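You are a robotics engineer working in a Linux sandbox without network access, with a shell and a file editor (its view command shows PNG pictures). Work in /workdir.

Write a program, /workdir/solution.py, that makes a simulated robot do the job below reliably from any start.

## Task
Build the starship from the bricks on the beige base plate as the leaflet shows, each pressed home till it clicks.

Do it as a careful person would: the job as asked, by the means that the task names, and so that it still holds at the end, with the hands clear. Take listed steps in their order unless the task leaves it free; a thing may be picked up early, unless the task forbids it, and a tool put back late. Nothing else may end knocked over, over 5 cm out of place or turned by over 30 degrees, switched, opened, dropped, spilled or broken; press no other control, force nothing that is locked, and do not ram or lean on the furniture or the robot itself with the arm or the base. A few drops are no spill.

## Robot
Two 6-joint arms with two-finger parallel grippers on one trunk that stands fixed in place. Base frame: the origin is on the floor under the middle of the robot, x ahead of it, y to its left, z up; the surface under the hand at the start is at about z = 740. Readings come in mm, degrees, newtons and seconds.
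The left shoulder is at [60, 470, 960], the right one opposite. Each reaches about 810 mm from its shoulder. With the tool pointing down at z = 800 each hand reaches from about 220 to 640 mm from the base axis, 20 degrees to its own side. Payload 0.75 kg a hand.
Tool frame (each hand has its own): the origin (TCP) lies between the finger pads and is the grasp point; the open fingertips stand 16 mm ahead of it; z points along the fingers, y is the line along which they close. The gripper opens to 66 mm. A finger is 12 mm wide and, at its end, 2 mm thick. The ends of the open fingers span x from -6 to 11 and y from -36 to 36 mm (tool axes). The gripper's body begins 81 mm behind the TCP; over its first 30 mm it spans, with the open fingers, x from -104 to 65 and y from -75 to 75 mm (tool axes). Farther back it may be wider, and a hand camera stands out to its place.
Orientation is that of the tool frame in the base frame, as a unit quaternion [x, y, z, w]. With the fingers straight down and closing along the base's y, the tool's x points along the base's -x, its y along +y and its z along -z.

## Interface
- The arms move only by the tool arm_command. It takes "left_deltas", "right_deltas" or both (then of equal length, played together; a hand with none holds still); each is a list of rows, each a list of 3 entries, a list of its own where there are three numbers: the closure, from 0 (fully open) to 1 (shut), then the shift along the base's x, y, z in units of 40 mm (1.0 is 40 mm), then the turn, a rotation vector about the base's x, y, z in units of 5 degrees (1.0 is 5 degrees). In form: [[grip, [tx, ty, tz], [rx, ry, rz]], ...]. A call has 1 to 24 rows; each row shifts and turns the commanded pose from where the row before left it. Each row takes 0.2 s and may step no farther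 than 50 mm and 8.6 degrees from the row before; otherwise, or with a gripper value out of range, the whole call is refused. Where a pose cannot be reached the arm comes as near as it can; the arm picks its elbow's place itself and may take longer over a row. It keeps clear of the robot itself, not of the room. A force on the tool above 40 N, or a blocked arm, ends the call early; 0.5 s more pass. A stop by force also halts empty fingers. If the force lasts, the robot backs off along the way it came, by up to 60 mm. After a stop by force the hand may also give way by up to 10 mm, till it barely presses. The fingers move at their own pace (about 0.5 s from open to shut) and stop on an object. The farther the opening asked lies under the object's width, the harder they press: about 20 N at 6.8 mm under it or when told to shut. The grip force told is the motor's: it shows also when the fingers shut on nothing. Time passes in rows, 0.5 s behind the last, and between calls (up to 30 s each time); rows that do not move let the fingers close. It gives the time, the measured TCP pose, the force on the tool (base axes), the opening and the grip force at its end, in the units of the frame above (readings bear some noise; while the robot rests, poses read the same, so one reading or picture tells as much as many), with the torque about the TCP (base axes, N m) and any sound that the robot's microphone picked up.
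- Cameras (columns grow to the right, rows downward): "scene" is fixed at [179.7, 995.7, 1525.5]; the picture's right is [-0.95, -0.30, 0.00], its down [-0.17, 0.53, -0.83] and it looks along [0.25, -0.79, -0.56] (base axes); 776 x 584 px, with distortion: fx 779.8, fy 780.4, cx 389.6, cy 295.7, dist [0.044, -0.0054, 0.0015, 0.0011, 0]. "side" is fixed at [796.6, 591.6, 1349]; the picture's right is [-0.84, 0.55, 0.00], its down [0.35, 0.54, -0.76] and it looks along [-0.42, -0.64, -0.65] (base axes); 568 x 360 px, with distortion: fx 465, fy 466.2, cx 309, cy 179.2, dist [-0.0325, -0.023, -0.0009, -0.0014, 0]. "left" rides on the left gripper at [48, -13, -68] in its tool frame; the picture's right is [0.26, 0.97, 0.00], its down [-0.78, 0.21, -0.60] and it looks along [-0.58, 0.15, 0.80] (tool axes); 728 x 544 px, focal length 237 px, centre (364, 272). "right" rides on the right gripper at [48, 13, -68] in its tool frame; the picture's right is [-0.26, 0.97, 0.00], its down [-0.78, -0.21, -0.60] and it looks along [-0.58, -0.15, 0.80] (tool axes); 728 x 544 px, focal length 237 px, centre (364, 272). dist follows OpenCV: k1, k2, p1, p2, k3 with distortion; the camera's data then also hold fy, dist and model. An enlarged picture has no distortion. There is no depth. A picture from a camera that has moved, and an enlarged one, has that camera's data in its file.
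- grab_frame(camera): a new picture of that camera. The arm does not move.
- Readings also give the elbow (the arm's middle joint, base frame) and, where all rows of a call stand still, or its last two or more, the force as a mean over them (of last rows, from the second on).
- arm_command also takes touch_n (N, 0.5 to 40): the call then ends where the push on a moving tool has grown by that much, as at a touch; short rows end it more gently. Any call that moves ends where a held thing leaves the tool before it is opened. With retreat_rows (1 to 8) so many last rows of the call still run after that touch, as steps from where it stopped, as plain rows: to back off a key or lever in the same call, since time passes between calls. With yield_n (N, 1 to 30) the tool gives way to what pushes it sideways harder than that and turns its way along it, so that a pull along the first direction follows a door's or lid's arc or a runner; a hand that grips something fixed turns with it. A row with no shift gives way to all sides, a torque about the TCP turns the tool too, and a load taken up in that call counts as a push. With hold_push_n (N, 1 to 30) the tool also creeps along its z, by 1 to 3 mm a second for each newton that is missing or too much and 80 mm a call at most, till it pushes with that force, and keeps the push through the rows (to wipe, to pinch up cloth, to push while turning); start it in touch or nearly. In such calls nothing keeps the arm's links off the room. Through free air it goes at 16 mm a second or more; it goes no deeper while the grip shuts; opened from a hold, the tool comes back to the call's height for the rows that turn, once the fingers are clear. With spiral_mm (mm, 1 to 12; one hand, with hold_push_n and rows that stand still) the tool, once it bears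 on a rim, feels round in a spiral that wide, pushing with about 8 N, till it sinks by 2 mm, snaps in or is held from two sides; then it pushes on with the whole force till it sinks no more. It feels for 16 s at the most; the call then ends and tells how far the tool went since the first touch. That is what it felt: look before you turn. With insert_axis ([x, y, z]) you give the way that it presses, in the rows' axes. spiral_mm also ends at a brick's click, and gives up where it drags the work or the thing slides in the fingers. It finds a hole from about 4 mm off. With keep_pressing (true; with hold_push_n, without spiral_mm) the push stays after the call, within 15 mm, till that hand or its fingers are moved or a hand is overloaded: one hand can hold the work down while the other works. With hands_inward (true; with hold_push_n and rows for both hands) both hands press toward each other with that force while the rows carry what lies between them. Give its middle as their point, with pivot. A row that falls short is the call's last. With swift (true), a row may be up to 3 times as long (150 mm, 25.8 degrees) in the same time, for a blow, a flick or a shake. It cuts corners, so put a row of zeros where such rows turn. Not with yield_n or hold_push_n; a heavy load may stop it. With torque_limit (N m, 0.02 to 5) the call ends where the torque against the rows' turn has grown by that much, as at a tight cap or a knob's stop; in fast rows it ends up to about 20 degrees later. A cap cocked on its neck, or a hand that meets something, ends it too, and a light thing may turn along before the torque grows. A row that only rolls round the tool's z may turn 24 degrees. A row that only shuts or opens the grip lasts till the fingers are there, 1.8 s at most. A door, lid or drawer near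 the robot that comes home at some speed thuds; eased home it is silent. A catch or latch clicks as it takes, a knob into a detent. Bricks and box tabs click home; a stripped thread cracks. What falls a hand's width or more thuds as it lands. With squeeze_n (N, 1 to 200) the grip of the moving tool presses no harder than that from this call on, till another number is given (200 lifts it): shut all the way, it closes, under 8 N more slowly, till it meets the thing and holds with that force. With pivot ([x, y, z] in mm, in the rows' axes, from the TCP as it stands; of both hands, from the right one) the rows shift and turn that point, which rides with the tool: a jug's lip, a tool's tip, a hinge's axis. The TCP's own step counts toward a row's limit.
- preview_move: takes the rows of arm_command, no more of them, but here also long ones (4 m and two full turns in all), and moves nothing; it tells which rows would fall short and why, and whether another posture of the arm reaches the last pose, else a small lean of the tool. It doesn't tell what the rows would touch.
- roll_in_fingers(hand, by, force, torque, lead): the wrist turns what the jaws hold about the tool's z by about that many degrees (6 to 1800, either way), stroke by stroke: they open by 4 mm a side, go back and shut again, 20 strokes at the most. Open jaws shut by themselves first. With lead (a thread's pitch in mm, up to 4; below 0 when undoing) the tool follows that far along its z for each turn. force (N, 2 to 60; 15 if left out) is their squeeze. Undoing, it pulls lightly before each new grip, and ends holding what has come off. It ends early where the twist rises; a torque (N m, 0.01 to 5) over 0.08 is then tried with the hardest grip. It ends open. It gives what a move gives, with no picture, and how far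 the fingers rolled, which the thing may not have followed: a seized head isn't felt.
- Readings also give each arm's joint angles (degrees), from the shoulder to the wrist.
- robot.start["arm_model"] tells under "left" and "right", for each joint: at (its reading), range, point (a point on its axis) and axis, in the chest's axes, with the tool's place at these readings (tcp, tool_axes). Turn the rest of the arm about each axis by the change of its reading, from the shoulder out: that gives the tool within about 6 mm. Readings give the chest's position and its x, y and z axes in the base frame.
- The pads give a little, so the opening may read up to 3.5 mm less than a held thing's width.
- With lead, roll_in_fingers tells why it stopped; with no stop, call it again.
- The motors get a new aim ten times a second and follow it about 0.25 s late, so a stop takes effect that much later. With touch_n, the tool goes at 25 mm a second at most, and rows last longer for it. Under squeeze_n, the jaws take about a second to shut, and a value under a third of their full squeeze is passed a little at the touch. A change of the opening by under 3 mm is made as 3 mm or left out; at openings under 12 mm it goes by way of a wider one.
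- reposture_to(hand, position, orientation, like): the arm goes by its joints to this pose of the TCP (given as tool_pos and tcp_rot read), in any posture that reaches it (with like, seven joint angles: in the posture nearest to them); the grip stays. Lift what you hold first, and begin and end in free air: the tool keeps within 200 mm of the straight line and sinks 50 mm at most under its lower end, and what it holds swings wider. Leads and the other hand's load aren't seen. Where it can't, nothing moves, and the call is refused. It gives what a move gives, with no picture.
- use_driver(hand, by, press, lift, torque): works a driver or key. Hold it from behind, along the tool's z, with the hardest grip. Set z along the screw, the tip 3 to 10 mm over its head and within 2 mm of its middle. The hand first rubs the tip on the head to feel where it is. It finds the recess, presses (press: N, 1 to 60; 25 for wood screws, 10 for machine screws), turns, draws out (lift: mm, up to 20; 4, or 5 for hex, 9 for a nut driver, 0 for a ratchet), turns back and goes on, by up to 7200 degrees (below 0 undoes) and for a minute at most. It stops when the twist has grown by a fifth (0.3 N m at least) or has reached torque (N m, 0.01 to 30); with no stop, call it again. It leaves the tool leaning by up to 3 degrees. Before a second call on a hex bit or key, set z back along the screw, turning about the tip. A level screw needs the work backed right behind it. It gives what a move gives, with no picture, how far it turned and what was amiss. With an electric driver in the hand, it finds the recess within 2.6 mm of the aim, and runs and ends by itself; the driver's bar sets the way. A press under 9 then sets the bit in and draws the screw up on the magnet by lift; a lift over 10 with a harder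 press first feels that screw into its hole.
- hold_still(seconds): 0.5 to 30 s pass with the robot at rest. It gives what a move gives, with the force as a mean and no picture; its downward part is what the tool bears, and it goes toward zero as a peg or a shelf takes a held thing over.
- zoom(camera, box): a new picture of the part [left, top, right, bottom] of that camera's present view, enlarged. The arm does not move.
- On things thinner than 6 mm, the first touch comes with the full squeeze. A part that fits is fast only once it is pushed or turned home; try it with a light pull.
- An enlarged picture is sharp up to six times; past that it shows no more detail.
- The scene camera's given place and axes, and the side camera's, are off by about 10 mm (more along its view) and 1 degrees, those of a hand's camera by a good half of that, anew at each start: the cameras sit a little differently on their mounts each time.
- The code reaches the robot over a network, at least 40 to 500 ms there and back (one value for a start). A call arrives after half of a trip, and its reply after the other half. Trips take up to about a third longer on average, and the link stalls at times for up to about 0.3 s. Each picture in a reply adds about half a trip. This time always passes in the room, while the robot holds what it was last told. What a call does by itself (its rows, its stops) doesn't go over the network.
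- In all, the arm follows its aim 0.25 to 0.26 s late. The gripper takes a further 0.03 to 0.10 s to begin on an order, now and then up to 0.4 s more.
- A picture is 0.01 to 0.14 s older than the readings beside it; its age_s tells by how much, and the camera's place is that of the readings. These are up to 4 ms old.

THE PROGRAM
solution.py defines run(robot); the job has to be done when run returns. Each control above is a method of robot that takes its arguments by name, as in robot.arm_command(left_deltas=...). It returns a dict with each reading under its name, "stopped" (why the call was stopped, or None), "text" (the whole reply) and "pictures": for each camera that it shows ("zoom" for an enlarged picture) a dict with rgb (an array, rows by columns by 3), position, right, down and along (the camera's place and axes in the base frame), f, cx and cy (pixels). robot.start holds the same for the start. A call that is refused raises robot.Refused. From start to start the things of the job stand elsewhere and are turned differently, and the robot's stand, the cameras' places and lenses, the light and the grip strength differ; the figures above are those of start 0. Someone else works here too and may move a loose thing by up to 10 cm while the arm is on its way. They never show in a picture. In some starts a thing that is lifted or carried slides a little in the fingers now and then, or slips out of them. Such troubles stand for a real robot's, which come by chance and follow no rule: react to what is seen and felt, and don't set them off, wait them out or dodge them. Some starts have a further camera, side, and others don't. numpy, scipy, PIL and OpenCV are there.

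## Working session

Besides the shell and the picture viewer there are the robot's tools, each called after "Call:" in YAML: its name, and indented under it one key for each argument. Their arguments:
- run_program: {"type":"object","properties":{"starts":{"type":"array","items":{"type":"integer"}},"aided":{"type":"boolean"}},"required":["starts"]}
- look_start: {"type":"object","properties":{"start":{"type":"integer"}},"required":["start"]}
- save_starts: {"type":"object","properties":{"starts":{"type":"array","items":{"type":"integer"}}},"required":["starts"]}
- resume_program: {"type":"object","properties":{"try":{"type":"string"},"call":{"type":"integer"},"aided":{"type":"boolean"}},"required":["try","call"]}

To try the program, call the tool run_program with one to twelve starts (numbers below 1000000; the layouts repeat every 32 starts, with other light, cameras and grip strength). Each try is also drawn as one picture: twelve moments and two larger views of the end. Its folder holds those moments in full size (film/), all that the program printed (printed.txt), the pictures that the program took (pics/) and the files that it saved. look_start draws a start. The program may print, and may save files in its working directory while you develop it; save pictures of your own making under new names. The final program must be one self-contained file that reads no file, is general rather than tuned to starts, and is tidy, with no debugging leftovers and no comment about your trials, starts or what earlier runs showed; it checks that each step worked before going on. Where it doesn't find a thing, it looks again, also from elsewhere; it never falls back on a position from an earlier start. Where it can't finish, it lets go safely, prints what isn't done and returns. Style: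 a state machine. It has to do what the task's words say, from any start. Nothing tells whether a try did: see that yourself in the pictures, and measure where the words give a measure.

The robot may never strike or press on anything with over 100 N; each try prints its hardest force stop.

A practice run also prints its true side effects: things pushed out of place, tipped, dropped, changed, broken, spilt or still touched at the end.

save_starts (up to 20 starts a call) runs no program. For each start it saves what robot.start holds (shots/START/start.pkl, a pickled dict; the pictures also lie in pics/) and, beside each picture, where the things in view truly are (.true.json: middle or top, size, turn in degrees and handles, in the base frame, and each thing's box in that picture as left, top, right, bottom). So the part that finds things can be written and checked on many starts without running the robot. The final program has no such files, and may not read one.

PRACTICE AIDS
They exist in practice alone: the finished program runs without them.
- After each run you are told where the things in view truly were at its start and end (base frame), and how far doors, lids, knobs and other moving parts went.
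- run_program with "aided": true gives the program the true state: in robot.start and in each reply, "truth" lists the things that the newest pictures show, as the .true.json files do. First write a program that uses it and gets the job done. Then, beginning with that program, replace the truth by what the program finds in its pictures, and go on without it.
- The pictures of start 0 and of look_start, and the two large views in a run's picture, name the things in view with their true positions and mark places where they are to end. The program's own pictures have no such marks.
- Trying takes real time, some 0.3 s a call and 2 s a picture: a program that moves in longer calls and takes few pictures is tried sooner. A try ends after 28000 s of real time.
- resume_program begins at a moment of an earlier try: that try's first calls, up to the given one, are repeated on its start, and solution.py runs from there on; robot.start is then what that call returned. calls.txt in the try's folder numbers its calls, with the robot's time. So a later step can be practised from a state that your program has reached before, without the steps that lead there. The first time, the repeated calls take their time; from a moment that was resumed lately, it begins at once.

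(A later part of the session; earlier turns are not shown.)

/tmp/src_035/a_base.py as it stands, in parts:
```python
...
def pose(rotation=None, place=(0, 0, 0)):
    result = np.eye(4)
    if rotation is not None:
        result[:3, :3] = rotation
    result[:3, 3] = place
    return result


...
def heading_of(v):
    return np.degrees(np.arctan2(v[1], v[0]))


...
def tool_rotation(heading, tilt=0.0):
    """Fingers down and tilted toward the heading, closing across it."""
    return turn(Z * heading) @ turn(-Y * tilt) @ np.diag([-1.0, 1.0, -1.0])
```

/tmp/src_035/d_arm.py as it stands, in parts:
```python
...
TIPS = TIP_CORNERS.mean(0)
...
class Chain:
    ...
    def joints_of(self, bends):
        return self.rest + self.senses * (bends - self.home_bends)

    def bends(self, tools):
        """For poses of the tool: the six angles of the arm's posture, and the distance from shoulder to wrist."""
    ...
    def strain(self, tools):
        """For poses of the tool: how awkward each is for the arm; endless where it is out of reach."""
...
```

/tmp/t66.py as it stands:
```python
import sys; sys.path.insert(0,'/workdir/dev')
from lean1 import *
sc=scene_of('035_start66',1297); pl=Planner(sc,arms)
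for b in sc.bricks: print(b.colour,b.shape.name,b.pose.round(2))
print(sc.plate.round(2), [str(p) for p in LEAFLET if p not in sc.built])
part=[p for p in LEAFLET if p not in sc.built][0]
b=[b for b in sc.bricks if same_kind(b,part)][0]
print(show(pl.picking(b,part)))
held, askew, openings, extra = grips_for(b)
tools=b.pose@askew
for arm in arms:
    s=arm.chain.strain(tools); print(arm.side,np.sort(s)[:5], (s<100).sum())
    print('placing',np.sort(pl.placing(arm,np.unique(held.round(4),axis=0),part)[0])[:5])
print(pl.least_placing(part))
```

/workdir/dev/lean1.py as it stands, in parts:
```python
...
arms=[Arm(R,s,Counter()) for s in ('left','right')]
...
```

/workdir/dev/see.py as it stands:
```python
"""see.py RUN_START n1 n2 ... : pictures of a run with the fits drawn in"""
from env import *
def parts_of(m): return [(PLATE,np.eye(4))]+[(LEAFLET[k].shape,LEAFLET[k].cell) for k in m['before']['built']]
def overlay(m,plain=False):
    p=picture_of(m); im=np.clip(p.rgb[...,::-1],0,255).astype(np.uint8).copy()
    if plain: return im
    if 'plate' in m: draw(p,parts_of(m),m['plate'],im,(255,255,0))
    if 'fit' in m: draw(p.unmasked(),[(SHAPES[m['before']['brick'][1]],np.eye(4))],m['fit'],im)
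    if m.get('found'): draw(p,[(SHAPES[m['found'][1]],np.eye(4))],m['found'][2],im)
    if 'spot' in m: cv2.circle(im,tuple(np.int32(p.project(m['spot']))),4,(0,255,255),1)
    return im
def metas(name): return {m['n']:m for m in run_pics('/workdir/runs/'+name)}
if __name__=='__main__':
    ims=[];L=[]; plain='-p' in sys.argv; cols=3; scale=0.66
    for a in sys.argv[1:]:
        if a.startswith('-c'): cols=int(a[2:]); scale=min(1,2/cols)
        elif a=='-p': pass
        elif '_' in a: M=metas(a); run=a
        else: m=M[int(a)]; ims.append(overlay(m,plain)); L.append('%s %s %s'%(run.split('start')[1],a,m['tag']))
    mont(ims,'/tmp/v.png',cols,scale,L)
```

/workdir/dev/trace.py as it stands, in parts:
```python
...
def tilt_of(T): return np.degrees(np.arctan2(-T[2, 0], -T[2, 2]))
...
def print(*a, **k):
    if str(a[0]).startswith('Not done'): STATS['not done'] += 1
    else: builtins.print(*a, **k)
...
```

```bash
cd /workdir; cat src/d_arm.py
```

```text
# ---------------------------------------------------------------------------
# The arms
# ---------------------------------------------------------------------------

FULL_OPENING = 66.0
TIP = 16.0                  # the fingers end this far ahead of the TCP
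TIP_X = (-2.17, 7.82)       # and span this part of the tool's x
TIP_CORNERS = np.array([[x, 0, TIP] for x in TIP_X])
TIPS = TIP_CORNERS.mean(0)
MAX_STRETCH = 590.0         # from shoulder to wrist
STIFFNESS = np.array([1.6, 4.6, 4.0, 0.6, 1.5, 0.5])        # of each joint, N m a degree
JITTER = np.array([0.09, 0.17, 0.22, 0.13, 0.22, 0.2])      # degrees by which a joint that moves misses
DRIFT = np.array([0.03, 0.02, 0.1, 0.07, 0.15, 0.1])        # and by which one that should stand moves


def finger_corners(opening, side, length=38.0):
    """The wedge at the end of one finger, in the tool frame: four corners at the tip, then four farther back."""
    return np.array([(x, side * (opening / 2 + y), TIP - back)
                     for back in (0.0, length)
                     for x in (TIP_X[0] - 0.358 * back, TIP_X[1] + 0.195 * back)
                     for y in (0.099 * back, 1.61 + 0.45 * back)])


def finger_outline(opening, side):
    """A finger with those of its edges that the hand camera sees."""
    corners = finger_corners(opening, side)
    finger = Solid(corners)
    finger.rows = []
    for a, b, part in ((0, 2, 1.0), (2, 3, 1.0), (0, 4, 1.0), (3, 7, 1.0), (2, 6, 0.6)):
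        finger.add_line(corners[a], corners[a] + part * (corners[b] - corners[a]), X, X)
    finger.gather()
    return finger


def hand_points():
    """Points on the underside of the shut hand, in the tool frame, and which way each moves as it opens."""
    rows = []
    for side, back in itertools.product((-1, 1), (0, 2, 4, 6.5, 9, 12, 16, 21, 27, 34, 42, 52, 65, 80)):
        corners = finger_corners(0.0, side, back)[4:]
        rows += [(*point, side) for point in np.linspace(corners[:2], corners[2:], 5).reshape(-1, 3)]
    body = itertools.product(np.linspace(-104, 65, 7), np.linspace(-75, 75, 7), [-81])
    camera = itertools.product([66], np.linspace(-38, 38, 7), [-55])
    spur = itertools.product([-135], np.linspace(-30, 30, 5), [-100, -140])
    rows += [(*point, 0) for point in (*body, *camera, *spur)]
    return np.array(rows)[:, :3], np.array(rows)[:, 3]


HAND, HAND_OPENS = hand_points()
HAND_MARGINS = np.where(HAND[:, 2] > -30, 0.9, 8.0)           # the room that each point needs below it
BULGES = np.array([(x, side * y, z) for side in (-1, 1)       # the robot keeps these points of the hand
                   for x, y, z in ((16, 5, 13), (2, 43, -45), (24, 41, -78), (-135, 30, -100))])
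TRUNK_EDGE = np.array([208.0, 832.0])                         # ahead of or above this edge (x, z) of its body


def excess(value, free, limit):
    """A cost that is 0 up to 'free', grows to 1 at the limit, and is endless beyond it."""
    share = np.maximum((value - free) / (limit - free), 0)
    return np.where(share > 1, np.inf, share ** 2)


class Dropped(Exception):
    """The fingers have lost what they held."""


class Chain:
    """The kinematics of one arm."""
    MOVING = [0, 1, 3, 4, 5, 6]

    def __init__(self, start, side):
        model, chest = start["arm_model"][side], pose(np.transpose(start["chest axes"]), start["chest position"])
        self.rest, self.range = (np.array(model[key])[self.MOVING] for key in ("at", "range"))
        self.points = apply(chest, model["point"])[self.MOVING]
        self.axes = unit(np.array(model["axis"])[self.MOVING] @ chest[:3, :3].T)
        self.home = chest @ pose(Rotation.from_matrix(np.transpose(model["tool_axes"])).as_matrix(), model["tcp"])
        self.shoulder = self.points[1]
        self.wrist = apply(inverse(self.home), self.points[4])
        self.upper, self.fore = np.linalg.norm(self.points[[2, 4]] - self.points[[1, 2]], axis=1)
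        self.home_bends = self.bends(self.home)[0]
        self.senses = np.sign([self.bends(self.tool(self.rest + step))[0] - self.home_bends for step in np.eye(6)]).diagonal()

    def forward(self, joints):
        """The tool's pose, and its step (mm, degrees) for a degree of each joint."""
        moved, axes, points = np.eye(4), [], []
        for axis, point, angle in zip(self.axes, self.points, joints - self.rest):
            axes.append(moved[:3, :3] @ axis)
            points.append(apply(moved, point))
            rotation = turn(axis * angle)
            moved = moved @ pose(rotation, point - rotation @ point)
        tool = moved @ self.home
        return tool, np.c_[np.radians(np.cross(axes, tool[:3, 3] - points)), axes].T

    def tool(self, joints):
        return self.forward(joints)[0]

    def solve(self, target, seed=None):
        """Joint angles for a pose of the tool."""
        joints = self.joints_of(self.bends(target)[0]) if seed is None else np.array(seed, float)
        for _ in range(30):
            tool, rates = self.forward(joints)
            error = difference(target, tool)
            if np.abs(error).max() < 1e-3:
                break
            step = np.linalg.solve(rates.T @ rates + 1e-4 * np.eye(6), rates.T @ error)
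            joints += step * min(1.0, 15 / np.abs(step).max())
        return joints

    def joints_of(self, bends):
        return self.rest + self.senses * (bends - self.home_bends)

    def bends(self, tools):
        """For poses of the tool: the six angles of the arm's posture, and the distance from shoulder to wrist."""
        reach = tools[..., :3, :3] @ self.wrist + tools[..., :3, 3] - self.shoulder
        stretch, out, left = np.linalg.norm(reach, axis=-1), unit(reach), unit(np.cross(Z, reach))
        at_shoulder, at_wrist = (np.arccos(((a * a + stretch ** 2 - b * b) / (2 * a * stretch)).clip(-1, 0.99))
                                 for a, b in ((self.upper, self.fore), (self.fore, self.upper)))
        forearm = np.cos(at_wrist)[..., None] * out - np.sin(at_wrist)[..., None] * np.cross(out, left)
        hinge = unit(np.cross(forearm, tools[..., :3, 2]))
        angles = (np.arctan2(out[..., 1], out[..., 0]), np.arcsin(out[..., 2]) + at_shoulder, at_shoulder + at_wrist,
                  np.arctan2(dot(hinge, np.cross(forearm, left)), dot(hinge, left)),
                  np.arccos(dot(forearm, tools[..., :3, 2]).clip(-1, 1)),
                  np.arctan2(dot(hinge, tools[..., :3, 0]), dot(hinge, tools[..., :3, 1])))
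        return np.degrees(np.stack(angles, -1)), stretch

    def strain(self, tools):
        """For poses of the tool: how awkward each is for the arm; endless where it is out of reach."""
        angles, stretch = self.bends(tools)
        twist, bend, roll = np.abs(np.moveaxis(angles[..., 3:], -1, 0))
        beyond = (np.abs(self.joints_of(angles) - self.range.mean(1)) - np.ptp(self.range, axis=1) / 2).max(-1)
        gap = (tools[..., [0, 2], :3] @ BULGES.T + (tools[..., [0, 2], 3] - TRUNK_EDGE)[..., None]).max(-2).min(-1)
        return (2.5 * excess(stretch, 550, MAX_STRETCH) + 4 * excess(-stretch, -330, -190) + 4 * excess(beyond, -20, -6)
                + 4 * excess(twist, 25, 105) + 4 * excess(-bend, -35, -15) + 3 * excess(roll, 30, 150)
                + 5 * excess(-gap, -40, -16))

    def bearing(self, point):
        return heading_of(point[:2] - self.shoulder[:2])


class Slack:
    """How far each joint trails its aim: a sag, and a band of friction to either side of it."""
    PRIOR = np.array([[0, -1.1, -0.6, 0, 0, 0], [0.1, 0.85, 0.35, 0.15, 0.2, 0.15]]).T

    def __init__(self):
        self.state = self.PRIOR.copy()
        self.spread = np.array([np.diag([s * s, 0.1 * s * s]) for s in self.state[:, 1]])

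    def lead(self, directions):
        return self.state[:, 0] + self.state[:, 1] * directions

    def learn(self, directions, trail, travel):
        """Takes in how far the joints trail after they were asked to go in these directions."""
        self.spread[:, 0, 0] += self.PRIOR[:, 1] ** 2 * min(0.002 + 0.003 * travel, 0.2)
        for k in np.flatnonzero(directions):
            row = np.array([1.0, directions[k]])
            gain = self.spread[k] @ row / (row @ self.spread[k] @ row + JITTER[k] ** 2)
            self.state[k] += gain * np.clip(trail[k] - row @ self.state[k], -0.7, 0.7)
            self.spread[k] -= np.outer(gain, row @ self.spread[k])
        self.state[:, 1] = self.state[:, 1].clip(0.3 * self.PRIOR[:, 1], 2 * self.PRIOR[:, 1])


def camera_pose(data):
    axes = np.transpose([data["right"], data["down"], data["along"]])
    return pose(Rotation.from_matrix(axes).as_matrix(), data["position"])


class Arm:
    """One arm with its hand and camera. Poses are true ones: the readings, corrected by the calibration."""

    def __init__(self, robot, side, sounds):
        self.robot, self.side, self.sounds = robot, side, sounds
        self.sign = 1 if side == "left" else -1
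        self.chain, self.slack = Chain(robot.start, side), Slack()
        self.offsets, self.grip, self.loaded = np.zeros(6), 0.0, False
        self.note(robot.start)
        self.aim, self.aim_guessed = self.joints.copy(), False
        lens = robot.start["pictures"][side]
        self.told_mount = inverse(self.chain.tool(self.joints)) @ camera_pose(lens)
        self.mount = self.told_mount.copy()
        self.lens = Picture(lens["rgb"], lens["f"], (lens["cx"], lens["cy"]), None)

    def note(self, reply):
        """Takes over the readings of a reply."""
        self.reply = reply
        joints = np.array(self.reading("joint angles"))[Chain.MOVING]
        tool, rates = self.chain.forward(joints)
        told = pose(Rotation.from_quat(self.reading("tcp_rot")).as_matrix(), self.reading("tool_pos"))
        self.joints = joints + np.linalg.solve(rates.T @ rates + np.eye(6), rates.T @ difference(told, tool))
        self.opening = self.reading("grip_width")
        self.sounds.update({sound: str(reply.get("heard")).count(sound) for sound in ("click", "pop")})

    def reading(self, name):
        return self.reply[f"{self.side}_{name}"]

    @property
    def tool(self):
        return self.chain.tool(self.joints + self.offsets)

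    def joints_for(self, target, seed=None):
        return self.chain.solve(target, None if seed is None else seed + self.offsets) - self.offsets

    def set_opening(self, opening):
        self.grip = float(np.clip(1 - opening / FULL_OPENING, 0, 1))

    def send(self, steps, **options):
        """Plays steps (mm, degrees) as rows. Tells whether all of them ran."""
        rows = [[self.grip, (step[:3] / 40).tolist(), (step[3:] / 5).tolist()] for step in np.array(steps, float)]
        for first in range(0, len(rows), 24):
            self.note(self.robot.arm_command(**{f"{self.side}_deltas": rows[first:first + 24]}, **options))
            cut_short = self.reply["stopped"] or "out of reach" in self.reply["text"]
            if cut_short:
                self.aim, self.aim_guessed = self.joints + self.slack.lead(0), True
            if self.loaded and self.opening < 5:
                self.loaded = False
                raise Dropped
            if cut_short:
                return False
        return True

    def play(self, aims, pause=0, **options):
        """Leads the joints' aims through these angles, one row each."""
        tools = [self.chain.tool(aim) for aim in (self.aim, *aims)]
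        steps = []
        for a, b in zip(tools, tools[1:]):
            step = difference(b, a)
            count = int(max(np.linalg.norm(step[:3]) / 48, np.linalg.norm(step[3:]) / 8.4)) + 1
            steps += [step / count] * count
        self.aim = aims[-1]
        self.aim_guessed |= self.chain.bends(np.array(tools[1:]))[1].max() > MAX_STRETCH - 3
        return self.send(steps + [np.zeros(6)] * pause, **options)

    def follow(self, path, learn=True, pause=2, **options):
        """Takes the joints along a path, with each aim leading by its joint's slack."""
        start = self.joints
        directions = np.sign(np.diff([start, *path], axis=0).round(2))
        done = self.play(path + self.slack.lead(directions), pause, **options)
        if done and learn and not self.aim_guessed:
            trail = self.aim - self.joints
            self.aim_guessed = np.abs(trail - self.slack.lead(directions[-1])).max() > 1.9
            self.slack.learn(directions[-1], trail, np.abs(self.joints - start)[1:5].sum())
        return done

    def glide(self, target, **options):
        return self.glide_through([target], **options)

    def glide_through(self, targets, stride=20.0, **options):
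        """Goes straight from one target to the next."""
        path = [self.joints]
        for start, target in zip([self.tool, *targets], targets):
            step = difference(target, start)
            count = int(max(np.linalg.norm(step[:3]) / stride, np.linalg.norm(step[3:]) / 6)) + 1
            for k in range(1, count + 1):
                path.append(self.joints_for(nudged(start, step * k / count), path[-1]))
        return self.follow(np.array(path[1:]), **options)

    def travel(self, target, ceiling, load=(), clearance=20.0):
        """Goes to the target up and over what lies between; ceiling gives the height of that at some places."""
        if self.aim_guessed:
            self.glide(shifted(self.tool, Z * max(ceiling(self.tool[None, :3, 3])[0] + 50 - self.tool[2, 3], 5)), learn=False)
            self.swing(shifted(self.tool, Z * 5))
        start, last = self.tool, self.joints_for(target)
        step = difference(target, start)
        count = int(max(np.linalg.norm(step[:3]) / (28 if self.loaded else 40), np.abs(last - self.joints).max() / 7)) + 2
        points, path = np.vstack([HAND, *load]), []
        heights = np.linspace(*(apply(end, TIPS)[2] for end in (start, target)), count + 1)
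        for joints, height in zip(np.linspace(self.joints, last, count + 1), heights):
            tool = self.chain.tool(joints + self.offsets)
            at = apply(tool, points)
            lift = max(height - apply(tool, TIPS)[2], (ceiling(at) + clearance - at[:, 2]).max())
            path.append(self.joints_for(shifted(tool, Z * lift), joints))
        return self.follow(np.array([path[0], *path, path[-1], last]))

    def rates_at(self, point):
        """The step of a point of the tool (given in the tool frame) for a degree of each joint."""
        tool, rates = self.chain.forward(self.joints + self.offsets)
        rates[:3] += np.radians(np.cross(rates[3:].T, tool[:3, :3] @ point)).T
        return rates

    def miss(self, target, point):
        """The step that is left for that point to the target."""
        return difference(target @ pose(None, point), self.tool @ pose(None, point))

    def trim(self, target, point, tolerances, **options):
        """One small correction, by those joints whose move gains more than their jitter costs."""
        rates, error = self.rates_at(point) / np.c_[tolerances], self.miss(target, point) / tolerances
        best = np.inf, None
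        for chosen in itertools.product((False, True), repeat=6):
            used = rates * chosen
            change = np.linalg.solve(used.T @ used + 0.05 * np.eye(6), used.T @ error)
            cost = np.square(error - used @ change).sum() + np.square(rates * np.where(chosen, JITTER, DRIFT)).sum()
            if any(chosen) and cost < best[0]:
                best = cost, change
        return self.follow(np.array([self.joints + best[1]]), pause=1, **options)

    def settle(self, target, point, tolerances, rounds=8, **options):
        """Corrects the pose till the point is within the tolerances (mm and degrees, base axes)."""
        for _ in range(rounds):
            if np.linalg.norm(self.miss(target, point) / tolerances) < 1:
                return True
            if not self.trim(target, point, tolerances, **options):
                break
        return np.linalg.norm(self.miss(target, point) / tolerances) < 1

    def loading(self, force, point):
        """By how much the aims have to lead for a point of the tool to bear down with that force (N)."""
        return -force * np.degrees(self.rates_at(point)[2]) / 1000 / STIFFNESS

    def push(self, force, point, rows=1, pause=2):
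        """Bears down with the point on what it touches."""
        aim = self.joints + self.slack.lead(0) + self.loading(force, point)
        return self.play(np.linspace(self.aim, aim, rows + 1)[1:], pause)

    def slide(self, point, shift):
        """Moves a point that rests on something a few mm sideways. The shoulder's turn and the wrist do that in
        short steps, while friction holds the weight of the arm; after each step the point is set down again."""
        change, down = np.zeros(6), np.sign(self.loading(1, point)) * (0, 1, 0, 0, 0, 0)
        change[[0, 4]] = np.linalg.solve(self.rates_at(point)[:2, [0, 4]], shift[:2])
        count, aims = int(np.linalg.norm(shift) / 1.8) + 1, []
        for share in np.arange(1, count + 1) / count:
            aim = self.joints + share * change + self.slack.lead(np.sign(change))
            aims += [aim - 0.25 * down] * 3 + [aim + down * self.slack.state[:, 1] + self.loading(1.5, point)] * 2
        return self.play(np.array(aims), 1)

    def turn_about(self, point, turns):
        """Turns about the point through these rotation vectors, bearing down as before."""
        start, aims = self.chain.tool(self.aim) @ pose(None, point), [self.aim]
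        for vector in turns:
            aims.append(self.chain.solve(nudged(start, np.r_[0, 0, 0, vector]) @ pose(None, -point), aims[-1]))
        return self.play(np.array(aims[1:]))

    def wiggle(self, point, swing, rest=0):
        """Turns to and fro about the point by a rotation vector, and ends turned by another."""
        return self.turn_about(point, np.outer((0.6, 1, 0, -1, -0.6, 0.2, 0, 0), swing) + rest)

    def swing(self, target):
        """Goes to the target by the joints, through free air."""
        joints = self.joints_for(target)
        aim = joints + self.slack.lead(np.sign(joints - self.joints))
        self.slack.learn(np.zeros(6), None, np.abs(joints - self.joints)[1:5].sum())
        tool = self.chain.tool(aim)
        try:
            self.note(self.robot.reposture_to(
                hand=self.side, position=tool[:3, 3].tolist(),
                orientation=Rotation.from_matrix(tool[:3, :3]).as_quat().tolist(), like=np.insert(aim, 2, 0.0).tolist()))
            self.aim, self.aim_guessed = aim, False
        except self.robot.Refused:
            self.glide(target)

    def move_fingers(self, opening, **options):
        self.set_opening(opening)
        return self.send([np.zeros(6)] * 2, **options)

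    def look(self, points):
        """An enlarged picture of the part of the hand camera's view that holds the points."""
        self.lens.camera = self.tool @ self.mount
        size = self.lens.size
        pixels = self.lens.project(points).clip(0, size)
        part = np.clip((np.ptp(pixels, axis=0) / size).max(), 1 / 6, 1)
        corner = np.clip((pixels.min(0) + pixels.max(0) - part * size) / 2, 0, size * (1 - part))
        return self.zoom([*corner, *(corner + part * size)])

    def zoom(self, box):
        reply = self.robot.zoom(camera=self.side, box=[int(b) for b in box])
        data = reply["pictures"]["zoom"]
        self.note({**self.reply, "heard": None, **reply})
        picture = Picture(brightened(data["rgb"]), data["f"], (data["cx"] - 0.5, data["cy"] - 0.5), self.tool @ self.mount)
        return picture.without([apply(self.tool, finger_corners(self.opening, side, 65.0)) for side in (-1, 1)], 0.5)

    def fingers(self, margin=0.5):
        """The fingers, as things that block the view."""
        return [(Solid(finger_corners(self.opening, side, 45.0), spacing=99), self.tool, margin) for side in (-1, 1)]

    def calibrate_camera(self):
        """Finds the camera's true place on the hand from a picture of the fingers. Tells whether it did."""
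        self.move_fingers(48.0)
        picture = self.look(apply(self.tool, box_corners((-15, -42, -8), (25, 42, 30))))
        picture = Picture(picture.rgb, picture.focal, picture.centre, self.told_mount)
        parts = [(finger_outline(self.opening, side), np.eye(4)) for side in (-1, 1)]
        points, tangents, weights, _, _ = visible_edges(picture, parts, np.eye(4))
        near_tip = points[:, 2] > 0
        maps, guesses = EdgeMaps(picture, 5, 150), []
        middle, sight = np.array([3.0, 0, 10]), unit([3.0, 0, 10] - picture.eye)
        for depth in np.arange(-21, 22, 3.0):
            score, shift = maps.best_shift(points[near_tip] + depth * sight, tangents[near_tip], weights[near_tip])
            sideways = picture.camera[:3, :2] @ shift / picture.scale_at(middle + depth * sight)
            guesses.append((score, pose(None, depth * sight + sideways)))
        guesses.sort(key=lambda guess: -guess[0])
        fit = max((fit_pose(picture, parts, guess, [8] * 3 + [0.6] * 3, [2.5, 2, 1.5, 1, 0.7, 0.5, 0.4],
                            prior=np.eye(4)) for _, guess in guesses[:4]), key=lambda fit: fit.score)
        if fit.share > 0.7:
            self.mount = inverse(fit.pose) @ self.told_mount
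        return fit.share > 0.7
```

```bash
cd /workdir/dev; python3 see.py -c4 035_start77 1316 1319 1321 1327 1329 1331 1333 1387; grep -n "zoom" ../runs/035_start77/calls.txt | awk -F: '$1>1310 && $1<1340' | head -20
```

```text
1312:1312 1895.5 s zoom
1316:1316 1905.9 s zoom
1320:1320 1911.5 s zoom
1322:1322 1913.2 s zoom
1327:1327 1919.3 s zoom
1329:1329 1923.9 s zoom
1331:1331 1927.2 s zoom
1333:1333 1931.4 s zoom
1337:1337 1944.2 s zoom
1339:1339 1950.7 s zoomTraceback (most recent call last):
  File "/workdir/dev/see.py", line 19, in <module>
    else: m=M[int(a)]; ims.append(overlay(m,plain)); L.append('%s %s %s'%(run.split('start')[1],a,m['tag']))
            ~^^^^^^^^
KeyError: 1319
```

```bash
cd /workdir/dev; python3 see.py -c3 -p 035_start77 1316 1320 1322 1327 1329 1331; tail -5 ../runs/035_start77/printed.txt | cut -c1-300; ls ../runs/035_start77 | head -20; cat ../runs/035_start77/*.txt | grep -i "red" | grep -i "true\|truly" | head
```

```text
    if t - PROGRESS[1] > (800 if n else 1100): raise RuntimeError('no progress')
                                               ^^^^^^^^^^^^^^^^^^^^^^^^^^^^^^^^^
RuntimeError: no progress

built 17 t=2781 real=5051 grasp=33 missed=1 set_down=15 dropped=3 lost=6 search=2 regrip=0 land=17 hook=47 level=17 press=17 lift_off=0 tug=0 tamp=20 stop=7
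calls.txt
film
film.png
log.txt
moves.pkl
pics
pics.pkl
printed.txt
scene.pkl
snaps.pkl
solution.py
```

View /tmp/v.png

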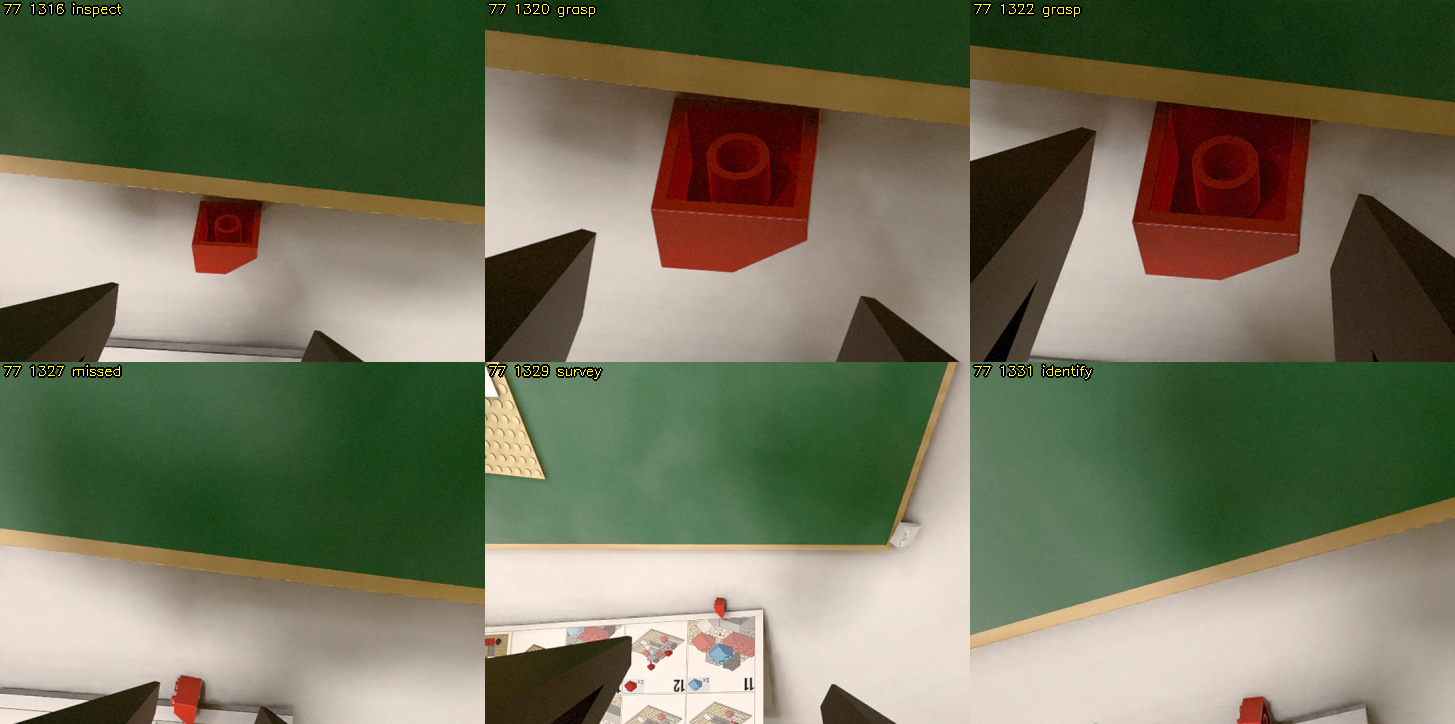

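```bash
cd /workdir/dev; cat >> /tmp/t66.py <<'E'
print(arms[1].chain.shoulder, arms[1].chain.wrist, arms[1].chain.upper, arms[1].chain.fore)
for arm in arms:
    ang,st=arm.chain.bends(tools); k=np.argsort(st)[:8]
    for i in k: print(arm.side, st[i].round(), ang[i].round(), round(tilt_of(tools[i])), round(heading_of(-tools[i][:3,0])), extra[i].round(1))
E
python3 /tmp/t66.py | tail -18; cat ../src/b_shapes.py | sed -n 1,156p
```

```text
3.513974470884561
[  60.  -470.2  960. ] [  -0.03    0.07 -199.73] 305.8886398675179 299.9502792130723
left 584.0 [-43.   9.  31.  20.  19. -25.] 50 -35 21.7
left 584.0 [-43.   9.  31.  19.  20. -24.] 50 -35 14.7
left 584.0 [-43.   9.  31.  19.  20. -24.] 50 -35 15.7
left 585.0 [-39.   9.  30. -24.  21.  29.] 50 -50 8.1
left 585.0 [-39.   9.  30. -24.  21.  29.] 50 -50 9.1
left 585.0 [-43.   8.  30.  19.  20. -24.] 50 -35 21.4
left 586.0 [-43.   9.  30.  19.  20. -23.] 50 -35 14.4
left 586.0 [-43.   8.  30.  19.  20. -24.] 50 -35 15.4
right 560.0 [39. 16. 45.  6. 11. -7.] 50 40 15.1
right 561.0 [39. 15. 44.  6. 11. -7.] 50 40 14.8
right 563.0 [39. 15. 43.  6. 12. -7.] 50 40 15.1
right 566.0 [ 43.  14.  42. -46.  19.  56.] 50 25 10.3
right 567.0 [ 43.  14.  41. -45.  19.  55.] 50 25 10.0
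right 568.0 [ 35.  14.  41.  48.  21. -60.] 50 55 21.7
right 568.0 [ 34.  14.  41.  48.  22. -59.] 50 55 14.7
right 568.0 [ 34.  14.  41.  48.  22. -60.] 50 55 15.7

# ---------------------------------------------------------------------------
# Shapes: the edges that a camera can see of a brick, the plate or a finger
# ---------------------------------------------------------------------------

PITCH, HEIGHT, STUD_RADIUS, STUD_HEIGHT = 8.0, 9.6, 2.35, 1.7
PLATE_STUDS, PLATE_THICKNESS = 14, 3.2
WALL, LIP, PLAY = 1.55, 3.2, 0.1


class Solid:
    """A convex body with studs on top, and points along its edges."""

    def __init__(self, corners, studs=(), smooth=False, spacing=1.0):
        self.corners = np.array(corners, float)
        self.low, self.high = self.corners.min(0), self.corners.max(0)
        self.studs = np.array(studs, float).reshape(-1, 2)
        self.smooth = smooth
        hull = ConvexHull(self.corners)
        self.planes = np.unique(hull.equations.round(6), axis=0)
        self.rows = []
        for s, (simplex, around) in enumerate(zip(hull.simplices, hull.neighbors)):
            for k, other in enumerate(around):
                first, second = hull.equations[[s, other], :3]
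                if other > s and first @ second < 0.97:
                    self.add_line(*self.corners[np.delete(simplex, k)], first, second, spacing)
        top = self.high[2]
        for x, y in self.studs:
            self.add_circle((x, y, top + STUD_HEIGHT), STUD_RADIUS, Z)
            self.add_circle((x, y, top), STUD_RADIUS, Z, hollow=True)
        self.gather()

    def add_line(self, a, b, first, second, spacing=1.0, detail=False):
        a, b = np.array(a, float), np.array(b, float)
        length = np.linalg.norm(b - a)
        count = max(1, round(length / spacing))
        for t in (np.arange(count) + 0.5) / count:
            self.rows.append([*(a + t * (b - a)), *(b - a) / length, *first, *second, length / count, False, detail])

    def add_circle(self, middle, radius, facing, hollow=False, walled=True, count=12):
        for a in np.arange(count) * 2 * np.pi / count:
            out = np.array([np.cos(a), np.sin(a), 0])
            self.rows.append([*(middle + radius * out), -out[1], out[0], 0, *facing, *(out if walled else facing),
                              2 * np.pi * radius / count, hollow, True])

    def gather(self):
        rows = np.array(self.rows, float)
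        self.points, self.tangents, self.first, self.second = (rows[:, k:k + 3] for k in (0, 3, 6, 9))
        self.lengths, self.hollow, self.detail = rows[:, 12], rows[:, 13] > 0, rows[:, 14] > 0

    def hides(self, eye, points, margin=0.0):
        """Which of the points lie behind this body, seen from the eye (all in its own frame)."""
        normals, offsets = self.planes[:, :3], self.planes[:, 3] - margin
        at_point, at_eye = points @ normals.T + offsets + 0.05, normals @ eye + offsets + 0.05
        crossing = at_point / np.where(np.abs(at_point - at_eye) < 1e-9, 1e-9, at_point - at_eye)
        enter = np.where(at_point > at_eye, crossing, 0).max(1).clip(min=0)
        leave = np.where(at_point <= at_eye, crossing, 1).min(1).clip(max=1)
        return enter < leave

    def faces_met(self, eye, rays):
        """The normal of the face that each ray from the eye meets first."""
        normals, rates = self.planes[:, :3], rays @ self.planes[:, :3].T
        entries = -(normals @ eye + self.planes[:, 3]) / np.minimum(rates, -1e-9)
        return normals[np.where(rates < 0, entries, -np.inf).argmax(1)]

    def contains(self, point, margin=0.0):
        return (self.planes[:, :3] @ point + self.planes[:, 3]).max() < margin

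    def studs_hide(self, eye, points):
        """Which of the points lie behind one of the studs."""
        hidden = np.zeros(len(points), bool)
        if not 0 < len(self.studs) <= 12:
            return hidden
        rays = eye - points
        rise = np.where(np.abs(rays[:, 2]) < 1e-6, 1e-6, rays[:, 2])
        for height in (0.5, 1.1, STUD_HEIGHT - 0.05):
            t = (self.high[2] + height - points[:, 2]) / rise
            spots = points[:, None, :2] + (t[:, None] * rays[:, :2])[:, None] - self.studs
            hidden |= (t > 0) & ((spots ** 2).sum(2).min(1) < (STUD_RADIUS - 0.1) ** 2)
        return hidden

    def edges(self, eye):
        """Points, tangents, weights and 'is a detail' of the edges that face the eye (in the body's frame)."""
        rays = unit(eye - self.points)
        a, b = (self.first * rays).sum(1), (self.second * rays).sum(1)
        seen = np.where(self.hollow, np.minimum(a, b) > 0.15, np.maximum(a, b) > 0.03)
        seen[seen] = ~(self.hides(eye, self.points[seen]) | self.studs_hide(eye, self.points[seen]))
        far_rim_of_stud = self.detail & (b < 0) & (a > 0.3)
        weights = self.lengths * np.linalg.norm(np.cross(self.tangents, rays), axis=1)
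        weights *= np.where(far_rim_of_stud, 0.4, 1.0)
        found = self.points[seen], self.tangents[seen], weights[seen], self.detail[seen]
        reach = np.linalg.norm(eye[:2])
        if not self.smooth or reach < 2 * self.high[0]:
            return found
        angles = np.arctan2(eye[1], eye[0]) + np.array([-1, 1]) * np.arccos(self.high[0] / reach)
        flanks = np.array([[self.high[0] * np.cos(t), self.high[0] * np.sin(t), z]
                           for t in angles for z in np.linspace(self.low[2] + 0.6, self.high[2] - 0.6, 8)])
        extra = flanks, np.tile(Z, (16, 1)), np.full(16, 1.2 * reach / np.linalg.norm(eye)), np.zeros(16, bool)
        return tuple(np.concatenate(pair) for pair in zip(found, extra))


def box_corners(low, high):
    return np.array(list(itertools.product(*zip(low, high))), float)


def stud_grid(along, across):
    return [((i - (along - 1) / 2) * PITCH, (j - (across - 1) / 2) * PITCH)
            for i in range(along) for j in range(across)]


def complete(shape):
    """Adds the hull around a solid and its studs, and a sparse set of points on its edges."""
    top = shape.high[2] + STUD_HEIGHT
    caps = [(x + STUD_RADIUS * np.cos(a), y + STUD_RADIUS * np.sin(a), top)
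            for x, y in shape.studs for a in np.arange(8) * np.pi / 4]
    hull = ConvexHull(np.vstack([shape.corners, caps]))
    shape.extremes, shape.outer = hull.points[hull.vertices], np.unique(hull.equations.round(6), axis=0)
    shape.outline = np.vstack([shape.extremes, shape.points[~shape.detail]])
    return shape


def brick_shape(name, length, form):
    """A brick two studs wide. Its origin is the middle of its body; a slope falls toward +x."""
    x, y, z = length * PITCH / 2 - PLAY, PITCH - PLAY, HEIGHT / 2
    studs = stud_grid(length, 2)
    if form == "round":
        ring = np.arange(40) * np.pi / 20
        corners = [(y * np.cos(a), y * np.sin(a), h) for a in ring for h in (-z, z)]
    elif form == "slope":
        profile = [(-x, -z), (x, -z), (x, LIP - z), (PITCH - x - PLAY, z), (-x, z)]
        corners, studs = [(u, v, w) for u, w in profile for v in (-y, y)], studs[:2]
    else:
        corners = box_corners((-x, -y, -z), (x, y, z))
    shape = Solid(corners, studs, smooth=form == "round")
    if form == "round":
        shape.add_circle((0, 0, -z), y - WALL, -Z, walled=False, count=32)
    else:
        inner = np.array([(1, 1), (-1, 1), (-1, -1), (1, -1)]) * (x - WALL, y - WALL)
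        for a, b in zip(inner, np.roll(inner, 1, axis=0)):
            shape.add_line((*a, -z), (*b, -z), -Z, -Z, detail=True)
    for (u, _), radius in itertools.product(stud_grid(length - 1, 1), (3.25, STUD_RADIUS)):
        shape.add_circle((u, 0, -z), radius, -Z, walled=False)
    shape.gather()
    shape.name, shape.form, shape.length = name, form, length
    shape.symmetry = 1 if form == "slope" else 4 if length == 2 else 2
    shape.middle = X * (1.0 - length) * (form == "slope")
    shape.mass_centre = shape.middle + Z * (0.5 if form == "slope" else 1.7)
    return complete(shape)


SHAPES = {name: brick_shape(name, length, form) for name, length, form in (
    ("2x2", 2, "box"), ("2x3", 3, "box"), ("2x4", 4, "box"), ("2x6", 6, "box"),
    ("2x2 slope", 2, "slope"), ("2x3 slope", 3, "slope"), ("round", 2, "round"))}
PLATE_HALF = PLATE_STUDS * PITCH / 2 - PLAY
PLATE = complete(Solid(box_corners((-PLATE_HALF, -PLATE_HALF, -PLATE_THICKNESS), (PLATE_HALF, PLATE_HALF, 0)),
                       stud_grid(PLATE_STUDS, PLATE_STUDS)))
```

```bash
cd /workdir/dev; cat >> /tmp/t66.py <<'E'
print('----')
ch=arms[1].chain; print(ch.range)
for tilt in range(30,56,3):
  for hd in (40,25):
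    T=tools[0].copy(); T[:3,:3]=tool_rotation(hd,tilt); T[:3,3]=b.pose[:3,3]-T[:3,:3]@TIPS
    ang,st=ch.bends(T); print(hd,tilt,st.round(),ang.round(),ch.joints_of(ang).round(),ch.strain(T[None]))
E
python3 /tmp/t66.py | sed -n '/----/,$p'
```

```text
----
[[-175.  175.]
 [-104.   70.]
 [   2.  178.]
 [-175.  175.]
 [-105.  126.]
 [-175.  175.]]
40 30 611.0 [39.  6. 16.  1. 50. -1.] [39. 72. 27.  1. 50. -1.] [inf]
25 30 615.0 [ 42.   6.  16. -10.  52.  21.] [ 42.  72.  27. -10.  52.  21.] [inf]
40 33 602.0 [39.  6. 16.  1. 47. -1.] [39. 73. 27.  1. 47. -1.] [inf]
25 33 606.0 [ 42.   6.  16. -12.  48.  22.] [ 42.  73.  27. -12.  48.  22.] [inf]
40 36 593.0 [39.  9. 24.  1. 39. -2.] [39. 70. 35.  1. 39. -2.] [inf]
25 36 597.0 [ 42.   7.  19. -15.  44.  25.] [ 42.  72.  30. -14.  44.  25.] [inf]
40 39 584.0 [39. 12. 31.  1. 32. -2.] [39. 67. 42.  1. 32. -2.] [inf]
25 39 589.0 [ 42.  10.  27. -18.  37.  29.] [ 42.  69.  38. -18.  37.  29.] [inf]
40 42 576.0 [39. 13. 36.  2. 25. -2.] [39. 65. 47.  2. 25. -2.] [inf]
25 42 581.0 [ 43.  12.  33. -23.  31.  34.] [ 43.  67.  44. -23.  31.  34.] [inf]
40 45 568.0 [39. 15. 40.  2. 19. -3.] [39. 64. 52.  2. 19. -3.] [6.94]
25 45 574.0 [ 43.  13.  37. -30.  26.  41.] [ 43.  66.  48. -30.  26.  40.] [inf]
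40 48 561.0 [39. 16. 44.  3. 14. -4.] [39. 63. 55.  3. 14. -4.] [inf]
25 48 568.0 [ 43.  14.  41. -40.  21.  50.] [ 43.  65.  52. -40.  21.  50.] [inf]
40 51 555.0 [39. 16. 47.  6.  8. -7.] [39. 62. 59.  6.  8. -7.] [inf]
25 51 561.0 [ 43.  15.  44. -52.  18.  63.] [ 43.  64.  55. -52.  18.  63.] [7.74]
40 54 549.0 [ 39.  17.  50.  18.   3. -19.] [ 39.  62.  61.  18.   3. -19.] [inf]
25 54 556.0 [ 44.  15.  47. -69.  16.  79.] [ 44.  64.  58. -69.  16.  79.] [9.14]
```

```bash
cd /workdir; grep -n "red 2x2 slope" runs/035_start66/log.txt | grep -v "travel" | cut -c1-190 | head -30; echo; grep -n "red 2x2 slope" runs/035_start77/log.txt | grep -v "travel" | cut -c1-190 | head -30; ls dev; cat dev/exp34.py 2>/dev/null | head -60
```

```text
40:[71]    id 71 [617. -19. 754.] red 2x2 slope 0.90 [-1.4  1.5 -1.4] down [-0.  0. -1.] 2.0s
47:[82]    id 82 [507. 175. 754.] red 2x2 slope 0.86 [-2.7  1.9 -1.4] down [ 0.  0. -1.] 2.0s
57:[95]    id 95 [636. 139. 754.] red 2x2 slope 0.82 [-2.5  0.1 -1.1] down [-0. -0. -1.] 1.7s
59:[98]    id 98 [715. 299. 746.] red 2x2 slope 0.89 [ 7.5 -2.1 -3.7] down [-0. -0. -1.] 1.4s
313:[450] INSPECT t=856 red 2x2 slope for 5 at [504. 177. 754.]: left cost 9.4 tilt 0 heading -48 twist 0 opening 24
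314:[452]    id 452 [504. 177. 754.] red 2x2 slope 0.73 [-0.9  0.2  3.1] down [ 0.1  0.  -1. ] 1.2s
315:[452] GRASP t=862 red 2x2 slope for 5 at [504. 177. 754.]: left cost 9.4 tilt 0 heading -48 twist 0 opening 24 corr [-1.   0.6  3.1]
323:[467]    id 467 [491. 147. 754.] red 2x2 slope 0.77 [-1.6 -2.8 -2.5] down [0.9 0.  0.4] 3.8s
325:[467] INSPECT t=891 red 2x2 slope for 5 at [633. 139. 754.]: left cost 18.6 tilt 30 heading -64 twist 14 opening 28
327:[470]    id 470 [633. 139. 754.] red 2x2 slope 0.87 [ 1.8 -1.  -0.4] down [-0. -0. -1.] 1.3s
328:[470] GRASP t=904 red 2x2 slope for 5 at [635. 138. 754.]: left cost 19.6 tilt 30 heading -64 twist 14 opening 28 corr [ 0.3 -0.3 -0.4]
336:[490]    id 490 [443. 159. 754.] red 2x2 slope 0.75 [ 9.8 -2.2  0.9] down [-0. -0. -1.] 1.5s
338:[490] INSPECT t=940 red 2x2 slope for 5 at [453. 157. 754.]: left cost 3.0 tilt 10 heading -13 twist 0 opening 24
339:[492]    id 492 [453. 157. 754.] red 2x2 slope 0.76 [ 0.  -0.1  1.1] down [-0. -0. -1.] 1.5s
340:[492] GRASP t=946 red 2x2 slope for 5 at [454. 157. 754.]: left cost 3.0 tilt 9 heading -14 twist 0 opening 24 corr [-0.6 -0.   1.1]
383:[553] INSPECT t=1042 red 2x2 slope for 5 at [721. 298. 745.]: left cost 25.4 tilt 34 heading -33 twist 29 opening 33
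384:[555]    id 555 [721. 298. 745.] red 2x2 slope 0.90 [ 2.  -0.7 -0.5] down [-0. -0. -1.] 1.5s
385:[555] GRASP t=1048 red 2x2 slope for 5 at [722. 297. 745.]: left cost 25.7 tilt 35 heading -33 twist 29 opening 33 corr [ 0.5 -0.2 -0.5]
391:[569]    id 569 [724. 299. 744.] red 2x2 slope 0.80 [ 8.4 -5.1 -2. ] down [ 0. -0. -1.] 1.6s
393:[569] INSPECT t=1073 red 2x2 slope for 5 at [730. 295. 745.]: left cost 26.6 tilt 34 heading -15 twist 14 opening 28
394:[571]    id 571 [730. 295. 745.] red 2x2 slope 0.90 [ 1.2 -0.3 -0.6] down [-0. -0. -1.] 1.3s
395:[571] GRASP t=1079 red 2x2 slope for 5 at [731. 295. 745.]: left cost 27.5 tilt 35 heading -16 twist 14 opening 28 corr [ 0.6 -0.1 -0.6]
837:[1207] INSPECT t=2195 red 2x2 slope for 12 at [489. 143. 756.]: left cost 27.4 tilt -8 heading -119 twist 0 opening 24
838:[1209]    id 1209 [489. 143. 756.] red 2x2 slope 0.76 [1.  3.7 0.3] down [ 0. -0. -1.] 1.4s
839:[1209] GRASP t=2203 red 2x2 slope for 12 at [490. 146. 754.]: left cost 1.6 tilt 0 heading -119 twist 0 opening 24 corr [0.1 0.6 2.5]
847:[1229]    id 1229 [478. 148. 754.] red 2x2 slope 0.68 [-2.  -0.1  2.3] down [-0. -0. -1.] 4.1s
849:[1229] INSPECT t=2242 red 2x2 slope for 12 at [477. 148. 754.]: left cost 0.7 tilt 0 heading -14 twist 0 opening 24
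850:[1231]    id 1231 [477. 148. 754.] red 2x2 slope 0.76 [-0.1  0.4  1.2] down [-0. -0. -1.] 1.4s
851:[1231] GRASP t=2250 red 2x2 slope for 12 at [478. 148. 754.]: left cost 0.7 tilt 0 heading -15 twist 0 opening 24 corr [-0.5 -0.   1.2]
888:[1333]    id 1333 [616. -18. 754.] red 2x2 slope 0.93 [0.2 1.5 0. ] down [-0.  0. -1.] 1.1s

34:[63]    id 63 [ 281. -211.  746.] red 2x2 slope 0.90 [ 2.3 -1.4 -2.4] down [ 0.  0. -1.] 1.2s
48:[79]    id 79 [613. 133. 746.] red 2x2 slope 0.85 [5.2 0.1 0.1] down [ 0. -1. -0.] 1.9s
54:[87]    id 87 [297. 199. 746.] red 2x2 slope 0.90 [ 1.2 -1.7 -2.6] down [ 0.  0. -1.] 1.9s
60:[99]    id 99 [427. 129. 754.] red 2x2 slope 0.84 [-1.4 -0.5  1. ] down [ 0.  0. -1.] 2.0s
301:[430] INSPECT t=635 red 2x2 slope for 5 at [ 283. -212.  745.]: right cost 1.4 tilt 0 heading -17 twist 0 opening 24
302:[432]    id 432 [ 283. -212.  745.] red 2x2 slope 0.83 [ 0.  -1.1 -1.5] down [-0. -0. -1.] 1.3s
303:[432] GRASP t=642 red 2x2 slope for 5 at [ 282. -213.  745.]: right cost 1.4 tilt 0 heading -18 twist 0 opening 24 corr [ 0.6 -0.4 -1.5]
351:[496] INSPECT t=717 red 2x2 slope for 5 at [298. 199. 745.]: left cost 11.3 tilt 0 heading -84 twist 0 opening 24
352:[500]    id 500 [298. 199. 745.] red 2x2 slope 0.83 [-0.2 -1.  -0.9] down [ 0. -0. -1.] 1.4s
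353:[500] GRASP t=729 red 2x2 slope for 5 at [298. 198. 745.]: left cost 11.3 tilt 0 heading -84 twist 0 opening 24 corr [ 0.1 -0.4 -0.9]
361:[516]    id 516 [384.  15. 754.] red 2x2 slope 0.67 [-1.2 -1.   2.3] down [-0. -0. -1.] 3.6s
363:[516] INSPECT t=752 red 2x2 slope for 5 at [384.  14. 754.]: right cost 5.4 tilt 15 heading 15 twist 0 opening 24
364:[520]    id 520 [384.  14. 754.] red 2x2 slope 0.91 [-0.1 -0.1 -0.4] down [-0. -0. -1.] 1.4s
365:[520] GRASP t=766 red 2x2 slope for 5 at [383.  14. 754.]: right cost 5.4 tilt 14 heading 15 twist 0 opening 24 corr [ 0.3  0.  -0.4]
844:[1226] INSPECT t=1758 red 2x2 slope for 12 at [426. 128. 754.]: left cost 7.3 tilt 0 heading -91 twist 0 opening 24
846:[1230]    id 1230 [426. 128. 754.] red 2x2 slope 0.84 [-0.8 -0.1  1.6] down [ 0. -0. -1.] 1.7s
847:[1230] GRASP t=1769 red 2x2 slope for 12 at [426. 128. 754.]: left cost 7.3 tilt 0 heading -91 twist 0 opening 24 corr [-0.1  0.7  1.6]
855:[1245]    id 1245 [369.  -9. 754.] red 2x2 slope 0.74 [-1.3  0.3  1.3] down [-0. -0. -1.] 1.8s
857:[1245] INSPECT t=1793 red 2x2 slope for 12 at [369.  -8. 754.]: right cost 1.0 tilt 0 heading -14 twist 0 opening 24
859:[1249]    id 1249 [369.  -8. 754.] red 2x2 slope 0.74 [-0.3  0.2  1. ] down [-0. -0. -1.] 1.8s
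860:[1249] GRASP t=1805 red 2x2 slope for 12 at [369.  -8. 754.]: right cost 1.0 tilt 0 heading -14 twist 0 opening 24 corr [-0.4  0.2  1. ]
868:[1264]    id 1264 [382. -43. 754.] red 2x2 slope 0.70 [-0.7 -0.5  1.3] down [-0.  0. -1.] 5.2s
870:[1264] INSPECT t=1827 red 2x2 slope for 12 at [382. -43. 754.]: right cost 0.2 tilt 0 heading 29 twist 0 opening 24
871:[1266]    id 1266 [382. -43. 754.] red 2x2 slope 0.73 [-0.4 -0.2  0.5] down [-0.  0. -1.] 1.7s
872:[1266] GRASP t=1835 red 2x2 slope for 12 at [382. -43. 754.]: right cost 0.2 tilt 0 heading 29 twist 0 opening 24 corr [-0.2 -0.1  0.5]
903:[1312] INSPECT t=1895 red 2x2 slope for 12 at [617. 134. 748.]: left cost 55.5 tilt 25 heading -9 twist 14 opening 28
904:[1316]    id 1316 [617. 134. 748.] red 2x2 slope 0.79 [ 1.2 -0.2 -0.3] down [ 0. -1. -0.] 1.5s
905:[1316] GRASP t=1905 red 2x2 slope for 12 at [618. 134. 748.]: left cost 55.5 tilt 25 heading -9 twist 14 opening 28 corr [ 0.2 -0.  -0.3]
1043:[1565]    id 1565 [486. -56. 787.] red 2x2 slope 0.66 [-1.5 -4.2 -1.6] down [-0.  0. -1.] 6.8s
_resume.py
an7.py
an7b.py
an7c.py
an7d.py
an8.py
an9.py
base0.py
bias.py
body1.py
body2.py
body3.py
body4.py
body5.py
col1.py
col2.py
col3.py
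col4.py
col5.py
col6.py
col7.py
col8.py
coll.py
common1.py
crop.py
crop2.py
data.py
dry.py
ed.py
env.py
err1.py
err2.py
exp1.py
exp10.py
exp11.py
exp12.py
exp13.py
exp14.py
exp15.py
exp16.py
exp17.py
exp2.py
exp3.py
exp33.py
exp34.py
exp4.py
exp5.py
exp6.py
exp7.py
exp8.py
exp9.py
fing1.py
flip1.py
flip2.py
flip3.py
g1.py
geo1.py
guard.py
hold1.py
hold2.py
id2.py
ident.py
ident1.py
ident2.py
ident3.py
ident4.py
k1.py
kin0.py
lab.py
last.py
lean1.py
mkresume.py
mont.py
p1.py
p2.py
plate1.py
pre.py
quick.py
s1.py
s2.py
s3.py
s4.py
s5.py
see.py
short.py
slope1.py
smoke.py
smoke2.py
snap.py
summ.py
t1.py
timing.py
tr1.py
trace.py
truth.py
v1.py
v2.py
v3.py
v4.py


# ---- experiment: all bricks upright, then lengthwise grips on a slope ----
GOAL = ['side']; SUBJECT = [None]
_fl, _ca = flips_left, closing_axes
def flips_left(shape, downs):
    r = _fl(shape, downs)
    if not SUBJECT[0]: return r
    return np.where(np.abs(downs[..., 1]) > 0.9, 0, 2) if GOAL[0] == 'side' else r
def closing_axes(shape, down):
    r = _ca(shape, down)
    return [a for a in r if a[0][0] > 0.7] or r if SUBJECT[0] else r
def down_of(b): return -b.pose[2, :3]
@wrap_(Builder, 'let_go')
def _(inner, self, opening):
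    if self.arm.loaded:
        P = self.arm.tool @ self.held; d = -P[2, :3]
        log('   RELEASE_AT', self.plan.brick.shape.name, GOAL[0], 'from', down_of(self.plan.brick), 'now', d, 'tilt %d' % tilt_of(self.arm.tool), 'fall %.1f' % self.scene.relief(P[:3, 3]).drop(apply(P, self.plan.brick.shape.extremes)), P[:3, 3])
    return inner(self, opening)
@wrap_(Builder, 'choose')
def _(inner, self):
    sc = self.scene; self.tries.clear(); PROGRESS[1] = self.arm.reply['time']; TAG[0] = 'choose'; SNAPS.setdefault(CALLS[0], ('choose', freeze(self)))
    if self.arm.reply['time'] > 520: return self.finish
    lean = [b for b in sc.bricks if b.pose[2, 2] < 0.98 and len(b.failed) < 3]
    plans = [p for p in (self.planner.picking(b, None) for b in lean) if p.cost < np.inf]
    log('CHOOSE t=%d' % self.arm.reply['time'], 'lean', [(bname(b), b.pose[:3, 3].round(), down_of(b)) for b in lean], len(plans))
    if plans and not SUBJECT[0]:
        self.plan = max(plans, key=lambda p: p.cost); return self.inspect
    if not SUBJECT[0]:
        SUBJECT[0] = SHAPES['2x3 slope' if int(abs(sc.board_corners[0, 1])) % 2 == 0 else '2x2 slope']; sc.bricks.sort(key=lambda b: -np.linalg.norm(b.pose[:2, 3] - (420, 0))); grips_on.cache_clear()
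    b = [b for b in sc.bricks if b.shape is SUBJECT[0]][-1]; d = down_of(b)
    if abs(d[1]) > 0.9 and GOAL[0] == 'side' or d[2] < -0.9 and GOAL[0] == 'upright': b.moves = 0; GOAL[0] = 'side' if GOAL[0] == 'upright' else 'upright'
    self.plan = self.planner.picking(b, None)
    return self.inspect if self.plan.cost < np.inf else self.finish
```

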